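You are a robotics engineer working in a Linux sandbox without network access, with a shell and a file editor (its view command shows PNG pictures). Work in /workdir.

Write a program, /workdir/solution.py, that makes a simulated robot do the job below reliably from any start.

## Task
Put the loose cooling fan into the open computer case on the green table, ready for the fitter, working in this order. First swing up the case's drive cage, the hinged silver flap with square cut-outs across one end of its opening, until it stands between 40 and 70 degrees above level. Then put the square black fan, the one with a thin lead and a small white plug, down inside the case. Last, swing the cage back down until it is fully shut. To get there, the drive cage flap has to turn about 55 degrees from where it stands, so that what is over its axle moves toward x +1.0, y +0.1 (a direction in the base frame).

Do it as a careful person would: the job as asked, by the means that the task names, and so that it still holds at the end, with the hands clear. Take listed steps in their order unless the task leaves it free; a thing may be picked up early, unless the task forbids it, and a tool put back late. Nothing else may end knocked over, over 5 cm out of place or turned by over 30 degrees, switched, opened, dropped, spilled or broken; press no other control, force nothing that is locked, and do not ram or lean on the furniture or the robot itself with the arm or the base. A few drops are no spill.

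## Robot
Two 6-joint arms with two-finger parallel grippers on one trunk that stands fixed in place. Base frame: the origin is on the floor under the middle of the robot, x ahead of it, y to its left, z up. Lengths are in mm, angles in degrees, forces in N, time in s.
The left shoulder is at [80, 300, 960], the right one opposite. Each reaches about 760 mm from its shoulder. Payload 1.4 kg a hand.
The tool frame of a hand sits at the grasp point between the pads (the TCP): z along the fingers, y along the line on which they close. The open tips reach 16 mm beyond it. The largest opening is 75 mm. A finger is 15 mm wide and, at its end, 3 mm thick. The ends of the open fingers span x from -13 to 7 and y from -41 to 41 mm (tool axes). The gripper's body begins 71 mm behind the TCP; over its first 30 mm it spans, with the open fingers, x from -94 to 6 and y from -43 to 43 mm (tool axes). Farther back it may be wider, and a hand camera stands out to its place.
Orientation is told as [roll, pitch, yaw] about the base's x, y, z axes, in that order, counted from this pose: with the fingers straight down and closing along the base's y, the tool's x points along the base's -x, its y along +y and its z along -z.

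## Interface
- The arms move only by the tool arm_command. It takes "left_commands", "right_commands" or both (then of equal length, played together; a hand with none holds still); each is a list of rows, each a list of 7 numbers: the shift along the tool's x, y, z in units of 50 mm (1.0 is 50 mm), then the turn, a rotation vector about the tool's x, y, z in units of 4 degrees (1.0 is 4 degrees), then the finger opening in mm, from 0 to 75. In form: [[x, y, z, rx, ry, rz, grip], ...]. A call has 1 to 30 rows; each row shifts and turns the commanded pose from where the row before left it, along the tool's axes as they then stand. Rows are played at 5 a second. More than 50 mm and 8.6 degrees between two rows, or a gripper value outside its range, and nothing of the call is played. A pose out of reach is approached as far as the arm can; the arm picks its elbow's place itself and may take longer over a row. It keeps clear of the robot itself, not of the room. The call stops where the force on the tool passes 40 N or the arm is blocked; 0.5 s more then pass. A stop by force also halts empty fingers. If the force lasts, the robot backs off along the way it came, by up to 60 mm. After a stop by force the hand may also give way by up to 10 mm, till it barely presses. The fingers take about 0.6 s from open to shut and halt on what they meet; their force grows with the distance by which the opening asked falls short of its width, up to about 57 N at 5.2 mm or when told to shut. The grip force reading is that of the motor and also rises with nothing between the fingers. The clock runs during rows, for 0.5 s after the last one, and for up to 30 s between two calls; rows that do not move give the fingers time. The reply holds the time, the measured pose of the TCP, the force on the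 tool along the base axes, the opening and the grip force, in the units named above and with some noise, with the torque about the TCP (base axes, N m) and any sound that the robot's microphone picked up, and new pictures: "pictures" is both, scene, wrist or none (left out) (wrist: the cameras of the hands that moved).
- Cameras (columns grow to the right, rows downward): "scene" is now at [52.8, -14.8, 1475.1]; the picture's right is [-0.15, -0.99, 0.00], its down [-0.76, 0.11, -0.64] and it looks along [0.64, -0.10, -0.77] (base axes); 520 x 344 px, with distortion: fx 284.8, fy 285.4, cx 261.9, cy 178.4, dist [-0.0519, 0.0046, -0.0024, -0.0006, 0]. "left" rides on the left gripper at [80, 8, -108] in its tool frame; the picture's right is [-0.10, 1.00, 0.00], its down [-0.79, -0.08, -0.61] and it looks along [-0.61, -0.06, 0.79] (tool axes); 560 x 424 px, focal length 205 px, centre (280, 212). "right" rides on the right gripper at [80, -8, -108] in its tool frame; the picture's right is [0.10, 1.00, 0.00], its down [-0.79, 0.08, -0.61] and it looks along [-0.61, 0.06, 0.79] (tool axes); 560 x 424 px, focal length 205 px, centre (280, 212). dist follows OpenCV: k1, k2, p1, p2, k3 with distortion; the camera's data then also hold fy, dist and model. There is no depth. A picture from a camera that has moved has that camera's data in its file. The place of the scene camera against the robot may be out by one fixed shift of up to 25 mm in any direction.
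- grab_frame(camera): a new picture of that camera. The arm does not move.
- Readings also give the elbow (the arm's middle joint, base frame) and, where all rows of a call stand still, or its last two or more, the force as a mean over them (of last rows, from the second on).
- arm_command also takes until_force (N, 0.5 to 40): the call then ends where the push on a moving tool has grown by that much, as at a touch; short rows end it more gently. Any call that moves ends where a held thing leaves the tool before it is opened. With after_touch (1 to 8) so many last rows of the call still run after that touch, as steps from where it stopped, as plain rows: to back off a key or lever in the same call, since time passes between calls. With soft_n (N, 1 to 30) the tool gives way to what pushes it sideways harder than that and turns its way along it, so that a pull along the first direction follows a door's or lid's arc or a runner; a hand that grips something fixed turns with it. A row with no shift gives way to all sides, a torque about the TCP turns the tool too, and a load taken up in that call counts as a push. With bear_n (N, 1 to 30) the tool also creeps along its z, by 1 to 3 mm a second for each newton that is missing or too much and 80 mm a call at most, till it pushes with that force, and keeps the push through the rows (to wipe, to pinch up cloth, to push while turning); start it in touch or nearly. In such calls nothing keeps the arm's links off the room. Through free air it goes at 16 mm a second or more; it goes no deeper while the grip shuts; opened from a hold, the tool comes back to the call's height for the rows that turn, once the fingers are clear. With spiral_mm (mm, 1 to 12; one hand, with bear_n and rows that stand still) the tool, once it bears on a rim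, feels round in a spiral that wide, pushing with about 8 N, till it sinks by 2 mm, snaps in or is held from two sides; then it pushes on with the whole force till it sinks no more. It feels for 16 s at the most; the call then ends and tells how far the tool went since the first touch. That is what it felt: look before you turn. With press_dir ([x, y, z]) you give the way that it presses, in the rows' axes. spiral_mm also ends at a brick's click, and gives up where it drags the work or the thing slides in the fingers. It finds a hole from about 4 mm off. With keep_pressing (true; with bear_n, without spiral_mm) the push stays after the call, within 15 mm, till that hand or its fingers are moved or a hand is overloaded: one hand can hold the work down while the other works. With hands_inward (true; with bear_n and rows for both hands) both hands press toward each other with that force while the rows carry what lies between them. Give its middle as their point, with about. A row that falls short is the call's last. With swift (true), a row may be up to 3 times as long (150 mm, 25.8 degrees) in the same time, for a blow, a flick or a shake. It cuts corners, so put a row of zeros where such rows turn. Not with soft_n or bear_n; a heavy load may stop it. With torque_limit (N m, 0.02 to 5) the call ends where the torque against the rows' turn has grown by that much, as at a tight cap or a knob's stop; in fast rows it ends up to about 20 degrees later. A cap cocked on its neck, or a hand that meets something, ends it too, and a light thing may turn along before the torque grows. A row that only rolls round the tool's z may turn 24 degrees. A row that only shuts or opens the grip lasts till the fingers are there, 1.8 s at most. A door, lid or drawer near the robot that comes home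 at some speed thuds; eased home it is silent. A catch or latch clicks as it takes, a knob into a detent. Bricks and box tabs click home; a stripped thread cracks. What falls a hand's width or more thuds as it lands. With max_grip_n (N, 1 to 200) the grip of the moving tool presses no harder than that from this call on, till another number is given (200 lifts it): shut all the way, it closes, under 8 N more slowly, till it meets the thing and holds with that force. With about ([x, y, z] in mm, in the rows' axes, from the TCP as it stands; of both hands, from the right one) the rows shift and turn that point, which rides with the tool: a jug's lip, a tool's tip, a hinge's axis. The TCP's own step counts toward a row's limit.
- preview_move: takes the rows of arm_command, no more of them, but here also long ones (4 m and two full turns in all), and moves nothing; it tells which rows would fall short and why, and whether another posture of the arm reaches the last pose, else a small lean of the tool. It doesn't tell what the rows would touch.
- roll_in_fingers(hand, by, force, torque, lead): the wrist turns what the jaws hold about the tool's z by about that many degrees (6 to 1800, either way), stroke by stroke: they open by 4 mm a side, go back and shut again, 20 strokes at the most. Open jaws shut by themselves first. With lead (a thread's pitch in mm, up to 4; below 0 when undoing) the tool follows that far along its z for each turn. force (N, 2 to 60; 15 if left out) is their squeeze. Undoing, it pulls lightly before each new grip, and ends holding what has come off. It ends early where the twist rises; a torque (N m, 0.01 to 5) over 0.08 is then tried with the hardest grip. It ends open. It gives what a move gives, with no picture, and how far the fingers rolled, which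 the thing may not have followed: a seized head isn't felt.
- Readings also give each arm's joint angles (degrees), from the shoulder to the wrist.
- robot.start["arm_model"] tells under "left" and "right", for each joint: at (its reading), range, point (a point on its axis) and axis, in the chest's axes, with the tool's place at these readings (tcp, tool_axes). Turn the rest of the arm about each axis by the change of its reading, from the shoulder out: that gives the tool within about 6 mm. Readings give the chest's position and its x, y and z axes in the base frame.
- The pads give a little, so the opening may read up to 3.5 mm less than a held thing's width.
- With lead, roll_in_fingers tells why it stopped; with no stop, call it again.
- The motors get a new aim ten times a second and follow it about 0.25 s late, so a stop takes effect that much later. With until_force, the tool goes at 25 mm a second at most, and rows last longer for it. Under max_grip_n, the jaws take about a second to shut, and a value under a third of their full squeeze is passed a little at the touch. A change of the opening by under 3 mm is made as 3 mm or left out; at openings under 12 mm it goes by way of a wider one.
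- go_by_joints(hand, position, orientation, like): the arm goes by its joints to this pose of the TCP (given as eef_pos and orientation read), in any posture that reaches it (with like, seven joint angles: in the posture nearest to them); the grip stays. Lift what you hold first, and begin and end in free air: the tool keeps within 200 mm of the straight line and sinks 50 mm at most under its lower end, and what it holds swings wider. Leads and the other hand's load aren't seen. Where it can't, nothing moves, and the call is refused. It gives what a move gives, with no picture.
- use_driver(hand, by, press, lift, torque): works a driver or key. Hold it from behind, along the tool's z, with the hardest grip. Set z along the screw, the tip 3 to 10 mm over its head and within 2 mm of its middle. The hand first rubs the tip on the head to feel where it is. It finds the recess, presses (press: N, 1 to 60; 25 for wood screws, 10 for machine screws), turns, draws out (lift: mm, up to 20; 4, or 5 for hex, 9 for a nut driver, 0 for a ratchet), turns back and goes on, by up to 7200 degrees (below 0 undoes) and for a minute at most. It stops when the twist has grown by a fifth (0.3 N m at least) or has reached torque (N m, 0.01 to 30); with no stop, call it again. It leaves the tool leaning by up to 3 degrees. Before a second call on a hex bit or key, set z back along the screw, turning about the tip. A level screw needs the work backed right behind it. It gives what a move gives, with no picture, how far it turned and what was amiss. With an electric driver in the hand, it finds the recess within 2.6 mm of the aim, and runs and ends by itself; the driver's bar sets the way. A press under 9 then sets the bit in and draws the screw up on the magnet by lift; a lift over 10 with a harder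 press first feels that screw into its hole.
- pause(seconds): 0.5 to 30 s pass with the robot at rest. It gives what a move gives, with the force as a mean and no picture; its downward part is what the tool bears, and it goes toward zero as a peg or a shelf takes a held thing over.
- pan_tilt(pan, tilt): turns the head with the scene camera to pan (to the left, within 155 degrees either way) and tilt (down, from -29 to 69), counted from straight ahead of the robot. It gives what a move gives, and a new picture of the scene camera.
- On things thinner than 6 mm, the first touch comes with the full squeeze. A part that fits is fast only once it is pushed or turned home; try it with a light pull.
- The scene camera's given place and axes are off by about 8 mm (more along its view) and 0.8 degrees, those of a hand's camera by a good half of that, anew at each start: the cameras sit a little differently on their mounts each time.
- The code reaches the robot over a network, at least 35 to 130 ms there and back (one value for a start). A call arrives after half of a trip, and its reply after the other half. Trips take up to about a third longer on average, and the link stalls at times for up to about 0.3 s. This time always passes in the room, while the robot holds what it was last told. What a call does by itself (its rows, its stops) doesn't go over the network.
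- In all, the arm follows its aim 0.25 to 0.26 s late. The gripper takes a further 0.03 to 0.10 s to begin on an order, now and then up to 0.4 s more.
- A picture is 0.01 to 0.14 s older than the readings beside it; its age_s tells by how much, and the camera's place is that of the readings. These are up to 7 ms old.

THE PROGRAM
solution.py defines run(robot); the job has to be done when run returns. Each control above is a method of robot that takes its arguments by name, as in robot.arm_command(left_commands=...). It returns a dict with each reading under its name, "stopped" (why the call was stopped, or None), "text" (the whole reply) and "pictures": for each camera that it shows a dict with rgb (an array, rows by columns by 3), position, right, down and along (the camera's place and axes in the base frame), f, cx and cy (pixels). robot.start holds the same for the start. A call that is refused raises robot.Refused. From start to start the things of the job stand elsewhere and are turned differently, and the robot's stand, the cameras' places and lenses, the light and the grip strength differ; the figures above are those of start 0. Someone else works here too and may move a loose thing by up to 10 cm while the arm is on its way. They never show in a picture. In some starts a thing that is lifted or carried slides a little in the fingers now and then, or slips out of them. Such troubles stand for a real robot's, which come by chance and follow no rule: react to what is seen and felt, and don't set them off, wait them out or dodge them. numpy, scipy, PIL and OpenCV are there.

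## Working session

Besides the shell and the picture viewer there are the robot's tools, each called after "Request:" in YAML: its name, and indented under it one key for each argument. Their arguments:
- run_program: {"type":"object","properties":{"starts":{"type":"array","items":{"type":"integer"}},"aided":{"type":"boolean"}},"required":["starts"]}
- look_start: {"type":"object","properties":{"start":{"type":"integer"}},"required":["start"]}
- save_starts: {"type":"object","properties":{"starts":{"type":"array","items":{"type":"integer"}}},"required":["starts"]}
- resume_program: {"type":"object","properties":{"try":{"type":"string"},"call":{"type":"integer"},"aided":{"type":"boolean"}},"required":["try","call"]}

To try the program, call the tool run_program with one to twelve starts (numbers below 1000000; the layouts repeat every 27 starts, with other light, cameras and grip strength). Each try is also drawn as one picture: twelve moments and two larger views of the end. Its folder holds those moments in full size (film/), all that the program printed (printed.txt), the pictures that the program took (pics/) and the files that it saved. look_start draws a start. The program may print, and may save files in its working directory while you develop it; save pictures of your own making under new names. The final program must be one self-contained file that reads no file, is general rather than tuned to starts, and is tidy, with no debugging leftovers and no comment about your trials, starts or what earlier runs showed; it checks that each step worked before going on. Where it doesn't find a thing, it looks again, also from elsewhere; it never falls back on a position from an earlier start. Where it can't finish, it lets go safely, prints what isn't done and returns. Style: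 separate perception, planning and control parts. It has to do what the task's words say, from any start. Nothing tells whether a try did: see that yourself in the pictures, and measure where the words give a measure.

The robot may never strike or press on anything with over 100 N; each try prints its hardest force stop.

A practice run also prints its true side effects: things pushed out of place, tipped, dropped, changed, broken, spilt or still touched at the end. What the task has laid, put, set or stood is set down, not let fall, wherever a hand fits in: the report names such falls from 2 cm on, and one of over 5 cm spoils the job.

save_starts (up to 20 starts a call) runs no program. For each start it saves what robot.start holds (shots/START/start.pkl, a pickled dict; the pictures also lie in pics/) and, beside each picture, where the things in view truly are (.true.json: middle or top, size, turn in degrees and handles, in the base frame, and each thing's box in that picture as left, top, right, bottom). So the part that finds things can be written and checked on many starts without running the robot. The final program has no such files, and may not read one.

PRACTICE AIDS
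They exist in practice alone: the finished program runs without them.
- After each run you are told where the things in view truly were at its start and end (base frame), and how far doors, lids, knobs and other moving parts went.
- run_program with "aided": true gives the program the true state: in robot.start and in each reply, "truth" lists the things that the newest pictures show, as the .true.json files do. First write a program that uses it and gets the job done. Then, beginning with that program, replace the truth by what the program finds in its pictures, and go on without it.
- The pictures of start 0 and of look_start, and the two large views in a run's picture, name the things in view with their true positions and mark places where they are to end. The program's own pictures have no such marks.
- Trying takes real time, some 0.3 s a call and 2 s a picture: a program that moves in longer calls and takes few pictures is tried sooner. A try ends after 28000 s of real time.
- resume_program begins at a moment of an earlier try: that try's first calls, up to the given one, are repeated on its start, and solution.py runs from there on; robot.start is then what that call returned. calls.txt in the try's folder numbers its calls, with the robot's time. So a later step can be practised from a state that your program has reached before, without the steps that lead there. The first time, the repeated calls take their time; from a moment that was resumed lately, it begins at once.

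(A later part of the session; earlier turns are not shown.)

View /workdir/runs/063_start164/film.png

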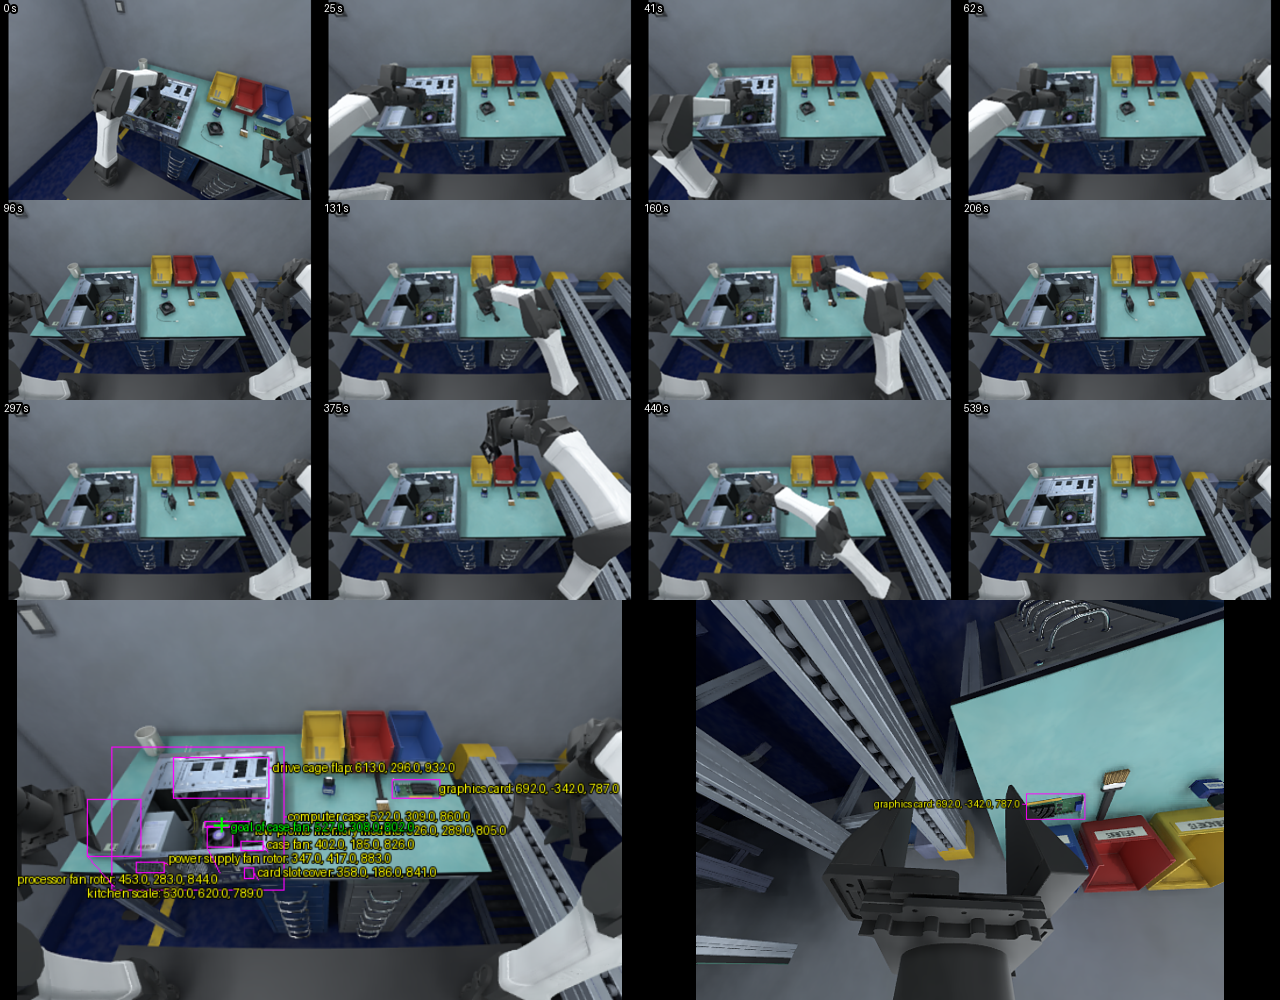

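```bash
cd /workdir; sed -n 1,520p solution.py
```

```text
"""Put the loose fan into the open computer case: lift the drive cage, set the fan down, shut the cage.

Lengths are in mm and angles in degrees. Poses are 4 x 4 matrices, in the base frame unless named otherwise.
"""
import contextlib
import itertools
from dataclasses import dataclass

import cv2
import numpy as np
from scipy import ndimage
from scipy.spatial.transform import Rotation


# ----------------------------------------------------------------------------------------------
# Geometry
# ----------------------------------------------------------------------------------------------

def frame(position=(0, 0, 0), turn=(0, 0, 0)):
    """A pose from a position and a rotation vector."""
    pose = np.eye(4)
    pose[:3, :3] = cv2.Rodrigues(np.radians(np.array(turn, float)))[0]
    pose[:3, 3] = position
    return pose


def frames(positions, turns):
    """Many poses from rows of positions and of rotation vectors."""
    positions, turns = np.broadcast_arrays(np.asarray(positions, float), np.asarray(turns, float))
    poses = np.tile(np.eye(4), (len(positions), 1, 1))
    poses[:, :3, :3] = Rotation.from_rotvec(np.radians(turns)).as_matrix()
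    poses[:, :3, 3] = positions
    return poses


def lattice(*axes):
    """All combinations of the values, one to a row."""
    return np.array(list(itertools.product(*axes)), float)


def turn_x(angle):
    return frame(turn=(angle, 0, 0))


def turn_y(angle):
    return frame(turn=(0, angle, 0))


def turn_z(angle):
    return frame(turn=(0, 0, angle))


def inverse(pose):
    back = np.eye(4)
    back[:3, :3] = pose[:3, :3].T
    back[:3, 3] = -pose[:3, :3].T @ pose[:3, 3]
    return back


def carry(pose, points):
    """Points of the pose's own frame, told in its parent frame."""
    return np.asarray(points, float) @ pose[:3, :3].T + pose[:3, 3]


def shifted(pose, shift):
    return frame(shift) @ pose


def rotation_vector(pose):
    return np.degrees(Rotation.from_matrix(pose[:3, :3]).as_rotvec())


def gap(first, second):
    """Distance and angle between two poses."""
    step = inverse(first) @ second
    return np.linalg.norm(step[:3, 3]), np.linalg.norm(rotation_vector(step))


def blend(first, second, share):
    step = inverse(first) @ second
    return first @ frame(step[:3, 3] * share, rotation_vector(step) * share)


def yaw_of(pose):
    return np.degrees(np.arctan2(pose[1, 0] - pose[0, 1], pose[0, 0] + pose[1, 1]))


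def upright(pose):
    """The pose with its lean taken out."""
    return frame(pose[:3, 3], (0, 0, yaw_of(pose)))


def unit(vectors):
    vectors = np.asarray(vectors, float)
    return vectors / np.maximum(np.linalg.norm(vectors, axis=-1, keepdims=True), 1e-9)


def box_corners(box):
    """The corners of a box given as (x0, x1, y0, y1, z0, z1)."""
    return lattice(box[0:2], box[2:4], box[4:6])


FINGERS_DOWN = turn_y(180)


# ----------------------------------------------------------------------------------------------
# Shapes of the things and of the hand
# ----------------------------------------------------------------------------------------------

def circle(x, y, z, radius, sides):
    angles = np.linspace(0, 2 * np.pi, sides + 1)
    return [(x + radius * np.cos(a), y + radius * np.sin(a), z) for a in angles]


def rectangle(x0, x1, y0, y1, z):
    return [(x0, y0, z), (x1, y0, z), (x1, y1, z), (x0, y1, z), (x0, y0, z)]


TABLE_HEIGHT = 780

# The case's frame lies on the table under its middle, with x toward the flap's hinge.
RIM_HEIGHT = 160
CASE_BOX = (-190, 195, -188, 185, 0, RIM_HEIGHT)
HINGE = frame((151, 0, 157))
CASE_LINES = [
    ([(-172, -163, 158), (-172, 77, 158)], 1),
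    ([(-185.8, 170, 158), (-185.8, -178, 158)], 1),
    ([(20, -166.5, 158), (-166, -166.5, 158)], 1),
    ([(-180, -188, 158.6), (180, -188, 158.6)], 0),
    ([(-180, 185, 158.6), (180, 185, 158.6)], 0),
    ([(-38, 150.3, 157.3), (40, 150.3, 157.3)], 1),
    ([(-160, 78.5, 149.2), (-39.3, 78.5, 149.2), (-39.3, 148, 149.2)], 1),
    ([(41.4, 148, 154.7), (41.4, 108, 154.7)], 1),
    (circle(-71, -20.7, 71, 16.6, 24), 1),
    (circle(-71, -20.7, 71, 8.4, 12), 1),
    (circle(-71, -20.7, 72, 38.4, 32), -1),
]
FLAP_LINES = [
    ([(24.3, 90, 153.4), (24.3, -160, 153.4)], 1),
    (rectangle(110.1, 145.5, 33.5, 69, 154.8), -1),
    (rectangle(106.8, 145.5, -33.9, 4, 154.8), -1),
    (rectangle(67.7, 145.5, -101.3, -65.1, 154.8), -1),
    (rectangle(67.7, 145.5, -160.9, -131, 154.8), -1),
]
RAISED_FLAP_LINES = [
    ([(22.6, 90, 158.7), (22.6, -160, 158.7)], -1),
    ([(22, -35, 147.7), (22, -160, 147.7)], 1),
    ([(26, -21, 128), (120, -21, 128)], 0),
]
CASE_WALLS = [
    (-192, -176, -188, 185, 0, RIM_HEIGHT), (151, 195, -188, 185, 0, RIM_HEIGHT),
    (-186, 195, -188, -180, 0, RIM_HEIGHT), (-186, 195, 150, 185, 0, RIM_HEIGHT),
    (-186, 195, -188, -166, 150, RIM_HEIGHT), (-192, -171, -188, 185, 150, RIM_HEIGHT),
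]
CASE_PARTS = [
    (-176, -39, 78, 150, 0, 150),  # power supply
    (41, 151, 103, 150, 0, 156),  # optical drive bay
    (-113, -29, -62, 21, 0, 75),  # processor cooler
    (-176, -135, -70, 78, 0, 50),  # sockets
    (-3, 22, -90, 48, 0, 35),  # memory
]
BOARD_HEIGHT = 22
FLAP_BOXES = [(22, 151, -163, 95, 147, 158), (22, 151, -32, 90, 124, 158)]

# The fan's frame lies under the middle of its lower face.
FAN_BOX = (-40, 40, -40, 40, 0, 25)
FAN_MIDDLE = np.array([0, 0, 12.5])
FAN_RINGS = [(circle(0, 0, 25, 38, 32), -1), (circle(0, 0, 23.5, 15.6, 16), 0)]
FAN_BALLS = np.array([(x, y, z, 6) for x in (-35, 0, 35) for y in (-35, 0, 35) for z in (6, 19)], float)
LEAD_ROOT = (-34, -40, 2)
LEAD_HANG = 260  # from the fan's middle to its hanging plug

FINGERTIP = np.array([(6, 0, 16), (-7, 0, 16)], float)


def flap_pose(angle):
    """Where the flap's shape lies in the case's frame when it is lifted by the angle."""
    return HINGE @ turn_y(angle) @ inverse(HINGE)


def on_edge(angle):
    """The fan's pose over a point of the table when it is rolled up about its x from lying (0) to standing (90)."""
    height = FAN_BOX[3] * np.sin(np.radians(angle)) + FAN_MIDDLE[2] * np.cos(np.radians(angle))
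    return frame((0, 0, height), (-angle, 0, 0)) @ frame(-FAN_MIDDLE)


STANDING = on_edge(90)
TURNED_OVER = inverse(STANDING) @ turn_z(180) @ STANDING


def on_table(place):
    """The level pose on the table under a place."""
    return frame((place[0], place[1], TABLE_HEIGHT))


def is_standing(fan):
    return abs(fan[2, 2]) < 0.5


def fan_lines(eye):
    """The fan's edges that show from a place given in its frame."""
    lines = list(FAN_RINGS)
    for side in map(turn_z, range(0, 360, 90)):
        top, foot = (carry(side, [(40, -36, z), (40, 36, z)]) for z in (25, 0))
        facing = eye @ side[:3, 0]
        lines += [(top, -1 if facing < 20 else 0)] + [(foot, -1)] * int(facing > 60)
    return lines


def finger_lines(opening):
    """The fingers' outline as a hand's camera sees it, in the tool frame."""
    edges = [[(6, 3, 13), (6, 6.7, -9)], [(6, 7.9, -14), (6, 21.3, -46)],
             [(-8, -0.3, 12), (-42, 1.7, -25)], [(5, 0.8, 15.8), (5, 2.4, 15.8)]]
    return [([(x, side * (opening / 2 + y), z) for x, y, z in edge], 0) for side in (1, -1) for edge in edges]


def hand_hulls(opening):
    """Convex parts of the hand that cover its camera's picture, in the tool frame."""
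    finger = [(6, 0, 16), (6, 3, 16), (-8, 0, 16), (6, 25, -60), (6, 0, -60), (-70, 0, -60), (-70, 25, -60)]
    fingers = [[(x, side * (opening / 2 + y), z) for x, y, z in finger] for side in (1, -1)]
    return fingers + [box_corners((-90, 7, -45 - opening / 4, 45 + opening / 4, -140, -56))]


def hand_balls(opening):
    """Balls (x, y, z, radius) that fill the hand with its camera, in the tool frame."""
    finger = [(3, 1.5, 13, 3), (-4, 1.5, 13, 3), (1, 3, 0, 5), (-13, 3, -2, 5), (-1, 5, -18, 7), (-28, 5, -20, 7),
              (-4, 10, -40, 11), (-30, 10, -42, 11), (-56, 10, -43, 11),
              (-6, 12, -60, 13), (-42, 12, -60, 13), (-84, 12, -59, 14)]
    fingers = [(x, side * (opening / 2 + y), z, radius) for side in (1, -1) for x, y, z, radius in finger]
    rails = [(x, y, -76, 14) for x in (-7, -46, -85) for y in (-34, 0, 34)]
    body = [(-44, 0, z, 34) for z in (-105, -135, -166)]
    camera = [(15, 0, -122, 14), (45, 0, -122, 14), (84, 0, -120, 25)]
    return np.array(fingers + rails + body + camera)


# ----------------------------------------------------------------------------------------------
# Perception
# ----------------------------------------------------------------------------------------------


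class Wire:
    """Points on a thing's edges, each with the edge's direction and the side that is brighter."""

    def __init__(self, points, tangents, signs):
        self.points, self.tangents, self.signs = points, tangents, signs

    @classmethod
    def from_lines(cls, lines, spacing):
        """Each line is (corners, sign); sign 1: brighter to the left of its run, -1: right, 0: either."""
        points, tangents, signs = [], [], []
        for corners, sign in lines:
            corners = np.array(corners, float)
            for start, end in zip(corners, corners[1:]):
                count = max(1, round(np.linalg.norm(end - start) / spacing))
                points += [start + (end - start) * (i + 0.5) / count for i in range(count)]
                tangents += [unit(end - start)] * count
                signs += [sign] * count
        return cls(np.array(points), np.array(tangents), np.array(signs, float))

    def moved(self, pose):
        return Wire(carry(pose, self.points), self.tangents @ pose[:3, :3].T, self.signs)

    def part(self, chosen):
        return Wire(self.points[chosen], self.tangents[chosen], self.signs[chosen])

    def __add__(self, other):
        return Wire(np.vstack([self.points, other.points]), np.vstack([self.tangents, other.tangents]),
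                    np.concatenate([self.signs, other.signs]))


class View:
    """One picture with its camera and the pixels that nothing known covers."""

    def __init__(self, picture, pose=None):
        self.rgb = np.ascontiguousarray(picture["rgb"])
        self.pose = self.stated_pose(picture) if pose is None else pose
        self.focal = np.array([picture["f"], picture.get("fy", picture["f"])])
        self.centre = np.array([picture["cx"], picture["cy"]]) - 0.5
        self.lens = np.array(picture.get("dist", np.zeros(5)), float)
        grey = self.rgb.astype(np.float32).mean(axis=2)
        self.tone = cv2.GaussianBlur(np.log(grey + 0.25 * grey.mean()), (0, 0), 0.7)
        self.free = np.zeros(grey.shape, np.uint8)
        self.free[3:-3, 3:-3] = 1

    @staticmethod
    def stated_pose(picture):
        pose = frame(picture["position"])
        axes = np.array([picture["right"], picture["down"], picture["along"]]).T
        pose[:3, :3] = Rotation.from_matrix(axes).as_matrix()
        return pose

    def pixels(self, local):
        """Where points given in the camera's frame show."""
        depth = np.maximum(local[..., 2], 1.0)
        a, b = local[..., 0] / depth, local[..., 1] / depth
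        k1, k2, p1, p2, k3 = self.lens
        r2 = np.minimum(a * a + b * b, 2.5)
        radial = 1 + r2 * (k1 + r2 * (k2 + r2 * k3))
        column = a * radial + 2 * p1 * a * b + p2 * (r2 + 2 * a * a)
        row = b * radial + 2 * p2 * a * b + p1 * (r2 + 2 * b * b)
        return np.clip(np.stack([column, row], -1) * self.focal + self.centre, -9000, 9000)

    def project(self, points):
        return self.pixels(carry(inverse(self.pose), points))

    def cover(self, points, margin=3):
        """Marks the convex outline of these points as covered."""
        hull = cv2.convexHull(np.round(self.project(points)).astype(np.int32))
        cv2.fillConvexPoly(self.free, hull, 0)
        cv2.polylines(self.free, [hull], True, 0, 2 * margin + 1)

    @staticmethod
    def sample(image, pixels, method=cv2.INTER_LINEAR):
        grid = pixels.reshape(len(pixels), -1, 2).astype(np.float32)
        return cv2.remap(image, grid, None, method).reshape(pixels.shape[:-1] + image.shape[2:])

    def colours(self, pixels):
        """Red, green and blue at the pixels."""
        return np.moveaxis(self.sample(cv2.blur(self.rgb, (3, 3)).astype(np.float32), pixels), -1, 0)

    def shows(self, pixels):
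        return self.sample(self.free, pixels, cv2.INTER_NEAREST) > 0

    def outline(self, wire, poses):
        """Pixels of the wire's points at one or many poses, and normals toward the left of each run."""
        local = inverse(self.pose) @ poses
        axes = np.swapaxes(local[..., :3, :3], -1, -2)
        points = wire.points @ axes + local[..., None, :3, 3]
        pixels = self.pixels(points)
        along = unit(self.pixels(points + wire.tangents @ axes) - pixels)
        return pixels, np.stack([along[..., 1], -along[..., 0]], -1)


@dataclass
class Fit:
    pose: np.ndarray
    hits: float
    shown: int

    @property
    def share(self):
        return self.hits / max(self.shown, 1)

    @property
    def merit(self):
        return self.hits - 0.4 * self.shown


def contrast_scores(view, wire, poses, blur):
    """For each pose, how well the picture steps in brightness across the wire's edges."""
    tone = cv2.GaussianBlur(view.tone, (0, 0), blur)
    scores = []
    for batch in np.array_split(poses, len(poses) // 1000 + 1):
        pixels, normals = view.outline(wire, batch)
        left, right = pixels + 1.2 * blur * normals, pixels - 1.2 * blur * normals
        step = np.tanh((view.sample(tone, left) - view.sample(tone, right)) / 0.4)
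        step = np.where(wire.signs == 0, 0.5 * np.abs(step), wire.signs * step)
        scores.append((step * (view.shows(left) & view.shows(right))).sum(axis=1))
    return np.concatenate(scores)


def find_edges(view, wire, pose, reach):
    """Seeks the picture's edge across each wire point: normals, offsets, strengths and what shows."""
    pixels, normals = view.outline(wire, pose)
    offsets = np.arange(-reach - 1, reach + 1.1, 0.5)
    line = pixels[:, None] + offsets[:, None] * normals[:, None]
    along = normals[:, None, ::-1] * (1, -1)
    profile = sum(view.sample(view.tone, line + side * along) for side in (-1, 0, 1)) / 3
    slope = profile[:, 2:] - profile[:, :-2]
    slope = np.where(wire.signs[:, None] == 0, np.abs(slope), wire.signs[:, None] * slope)
    before, middle, after = slope[:, :-2], slope[:, 1:-1], slope[:, 2:]
    offsets = offsets[2:-2]
    peak = (middle >= before) & (middle > after) & (middle > 0.02) & view.shows(line[:, 2:-2])
    merit = peak * np.tanh(middle / 0.2) * np.exp(-(offsets / reach) ** 2)
    best = np.arange(len(pixels)), merit.argmax(axis=1)
    bend = np.minimum(before[best] - 2 * middle[best] + after[best], -1e-6)
    found = offsets[best[1]] + np.clip(0.25 * (before[best] - after[best]) / bend, -0.25, 0.25)
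    shown = view.shows(pixels)
    return normals, found, shown * peak[best] * np.tanh(middle[best] / 0.08), shown


def refine(view, wire, pose, prior, reaches=(8, 6, 4, 3, 2, 2)):
    """Draws the wire onto the picture's edges, held loosely to the prior."""
    for reach in reaches:
        normals, found, strength, _ = find_edges(view, wire, pose, reach)
        state = prior.state_of(pose)
        pixels = view.project(carry(pose, wire.points))
        nudged = [view.project(carry(prior.pose_at(state + step), wire.points)) for step in np.eye(6) * 0.01]
        rates = np.stack([((moved - pixels) * normals).sum(axis=1) for moved in nudged], axis=1) / 0.01
        change = np.zeros(6)
        for _ in range(4):
            weight = 0.5 * strength / (1 + ((found - rates @ change) / (0.4 * reach)) ** 2) ** 2
            weighted = rates.T * weight / (0.4 * reach) ** 2
            change = np.linalg.solve(weighted @ rates + np.eye(6), weighted @ found - state)
        pose = prior.pose_at(state + change)
    return judge(view, wire, pose)


def judge(view, wire, pose):
    _, found, strength, shown = find_edges(view, wire, pose, 2)
    return Fit(pose, float((strength * np.exp(-(found / 1.2) ** 2)).sum()), int(shown.sum()))


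class Prior:
    """Where a thing is expected, and by how much it may be shifted and turned about a pivot frame."""

    def __init__(self, pose, pivot, shift, turn):
        self.pivot, self.rest = pivot, inverse(pivot) @ pose
        self.spread = np.concatenate([np.broadcast_to(shift, 3), np.broadcast_to(turn, 3)]).astype(float)

    def pose_at(self, state):
        step = state * self.spread
        return self.pivot @ frame(step[:3], step[3:]) @ self.rest

    def poses_at(self, states):
        steps = states * self.spread
        return self.pivot @ frames(steps[:, :3], steps[:, 3:]) @ self.rest

    def state_of(self, pose):
        step = inverse(self.pivot) @ pose @ inverse(self.rest)
        return np.concatenate([step[:3, 3], rotation_vector(step)]) / self.spread


def distinct(outlines, scores, apart, count):
    """The best-scoring outlines that lie at least so many pixels from each better one."""
    left, chosen = np.argsort(-scores), []
    while len(left) and len(chosen) < count:
        chosen.append(left[0])
        left = left[np.abs(outlines[left] - outlines[left[0]]).mean(axis=1) > apart]
    return chosen


def search(view, wire, prior, blurs=(6, 4, 2.5), count=4000, kept=16):
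    """The best fit within the prior: many poses are scored, the good ones varied, the best refined."""
    chance = np.random.default_rng(0)
    sparse = wire.part(slice(None, None, max(1, len(wire.points) // 150)))
    pixels, normals = view.outline(sparse, prior.pose_at(np.zeros(6)))
    marks = view.shows(pixels)
    if marks.sum() < 10:
        return Fit(prior.pose_at(np.zeros(6)), 0, 0)
    states, spread = np.zeros((1, 6)), 1.0
    for blur in blurs:
        varied = np.repeat(states, count // len(states), axis=0)
        states = np.vstack([states, varied + spread * chance.normal(size=varied.shape)])
        poses = prior.poses_at(states)
        scores = contrast_scores(view, sparse, poses, blur) - 0.15 * (states ** 2).sum(axis=1)
        offsets = (view.outline(sparse.part(marks), poses)[0] * normals[marks]).sum(axis=2)
        states = states[distinct(offsets, scores, 0.5 * blur, 3 * kept)]
        spread *= 0.4
    fits = [refine(view, wire, prior.pose_at(state), prior) for state in states[:kept]]
    best = max(fits, key=lambda fit: fit.merit)
    return refine(view, wire, best.pose, prior, (3, 2, 2))


GOOD_FIT, FAIR_FIT = 0.6, 0.5


def flap_wire(angle, spacing):
    """The edges that show of the flap when it is lifted by the angle, in the case's frame."""
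    return Wire.from_lines(FLAP_LINES if angle < 20 else RAISED_FLAP_LINES, spacing).moved(flap_pose(angle))


def case_wire(angle, spacing):
    """The case's edges, and the flap's if its angle is known."""
    wire = Wire.from_lines(CASE_LINES, spacing)
    return wire if angle is None else wire + flap_wire(angle, spacing)


def spot_case(view, angle):
    """Seeks the case all over the table."""
    grid = lattice(range(330, 950, 14), range(-600, 601, 14), [TABLE_HEIGHT], [0], [0], range(-36, 37, 6))
    poses = frames(grid[:, :3], grid[:, 3:])
    scores = contrast_scores(view, case_wire(angle, 30), poses, 2.5)
    fits = []
    for _ in range(3):
        pose = poses[scores.argmax()]
        prior = Prior(pose, pose @ frame((0, 0, RIM_HEIGHT)), (12, 12, 15), (1, 1, 3))
        fits.append(search(view, case_wire(angle, 8), prior, blurs=(2.5, 1.5), count=2000, kept=6))
        scores[np.linalg.norm(poses[:, :3, 3] - pose[:3, 3], axis=1) < 30] = -np.inf
    return max(fits, key=lambda fit: fit.merit)


def fit_case(view, case, angle, shift):
    """Fits the case in a hand camera's view; the camera may be off by about this shift and a few degrees."""
    return search(view, case_wire(angle, 6), Prior(case, frame(view.pose[:3, 3]), shift, 3), count=6000, kept=20)


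def measure_flap(view, case):
    """The flap's angle and the share of its edges that the view bears out."""
    fits = {angle: judge(view, flap_wire(angle, 5), case) for angle in np.arange(-1, 96, 0.5)}
    angle = max(fits, key=lambda angle: fits[angle].merit)
    return max(angle, 0), fits[angle].share


class TableMap:
    """The green table and what is on it at about this height, cell by cell, as if seen from above."""
    CELL = 4

    def __init__(self, view, height):
        rows, columns = np.arange(200, 950, self.CELL), np.arange(-850, 550, self.CELL)
        self.grid = np.stack(np.meshgrid(rows, columns, indexing="ij"), -1)
        points = np.dstack([self.grid, np.full(self.grid.shape[:2], height + 5)])
        pixels = view.project(points)
        self.shown = view.shows(pixels) & (carry(inverse(view.pose), points)[..., 2] > 20)
        red, green, blue = view.colours(pixels)
        greenish = self.shown & (green > 1.15 * red + 3) & (np.abs(blue - green) < 0.25 * green)
        light = np.percentile(green[greenish], 70) if greenish.sum() > 200 else 0
        self.view, self.dark_level = view, 0.65 * light
        self.table = greenish & (green > 0.5 * light)
        self.dark = self.shown & ~self.table & (np.maximum(red, blue) < self.dark_level)
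        self.white = self.shown & (red > 1.25 * ndimage.median_filter(red, 9)) & (green > 0.9 * light)

    def is_black(self, fan):
        """Whether nearly all that shows within the fan's outline is dark."""
        pixels = self.view.project(carry(fan, lattice(range(-38, 39, 4), range(-38, 39, 4), (0, 25))))
        red, _, blue = self.view.colours(pixels)
        dark, shown = np.maximum(red, blue) < self.dark_level, self.view.shows(pixels)
        return (dark & shown).sum() > 0.8 * shown.sum()

    def dark_spots(self, centre, reach):
```

```bash
cd /workdir; ls runs/063_start164; ls runs/063_start164/pics | grep png | tr '\n' ' '; echo; sed -n 95,175p runs/063_start164/calls.txt | cut -c1-230
```

```text
calls.txt
film
film.png
pics
printed.txt
solution.py
000_left.png 000_right.png 000_scene.png 002_left.png 005_left.png 007_right.png 010_scene.png 013_left.png 016_left.png 049_left.png 054_right.png 057_scene.png 060_right.png 065_right.png 070_right.png 092_right.png 115_left.png 117_scene.png 119_right.png 122_right.png 143_left.png 146_scene.png 148_right.png 151_right.png 177_right.png 181_right.png 185_right.png 190_right.png 227_left.png 231_left.png 256_left.png 
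95 214.0 s arm_command
96 214.8 s arm_command
97 247.1 s arm_command
98 247.9 s arm_command
99 251.2 s arm_command
100 253.0 s arm_command
101 254.2 s arm_command
102 255.4 s arm_command
103 256.5 s arm_command
104 259.3 s arm_command
105 262.7 s arm_command
106 264.3 s arm_command
107 266.3 s arm_command
108 268.3 s arm_command
109 269.1 s arm_command
110 271.2 s arm_command
111 272.4 s arm_command
112 273.8 s arm_command
113 275.8 s arm_command
114 277.6 s arm_command
115 281.9 s arm_command
116 288.1 s arm_command
117 288.9 s arm_command
118 297.0 s arm_command
119 298.1 s pan_tilt
120 305.3 s arm_command
121 306.1 s arm_command
122 337.0 s arm_command
123 337.9 s arm_command
124 340.6 s arm_command
125 342.5 s arm_command
126 343.7 s arm_command
127 344.9 s arm_command
128 346.0 s arm_command
129 346.8 s arm_command
130 347.6 s arm_command
131 350.4 s arm_command
132 354.1 s arm_command
133 355.6 s arm_command
134 357.8 s arm_command
135 359.9 s arm_command
136 361.7 s arm_command
137 363.3 s arm_command
138 364.9 s arm_command
139 366.6 s arm_command
140 368.1 s arm_command
141 369.8 s arm_command
142 371.2 s arm_command
143 374.8 s arm_command
144 377.8 s arm_command
145 380.9 s arm_command
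146 383.5 s arm_command
147 384.3 s arm_command
148 386.0 s arm_command
149 387.2 s arm_command
150 388.2 s arm_command
151 389.0 s arm_command
152 390.9 s arm_command
153 392.3 s arm_command
154 393.7 s arm_command
155 394.5 s arm_command
156 397.9 s arm_command
157 399.1 s arm_command
158 399.9 s arm_command
159 400.7 s arm_command
160 406.9 s arm_command
161 407.9 s arm_command
162 408.7 s arm_command
163 409.9 s arm_command
164 411.1 s arm_command
165 412.9 s arm_command
166 414.2 s arm_command
167 415.4 s arm_command
168 416.6 s arm_command
169 417.8 s arm_command
170 418.8 s arm_command
171 419.9 s arm_command
172 421.3 s arm_command
173 422.5 s arm_command
174 423.7 s arm_command
175 425.1 s arm_command
```

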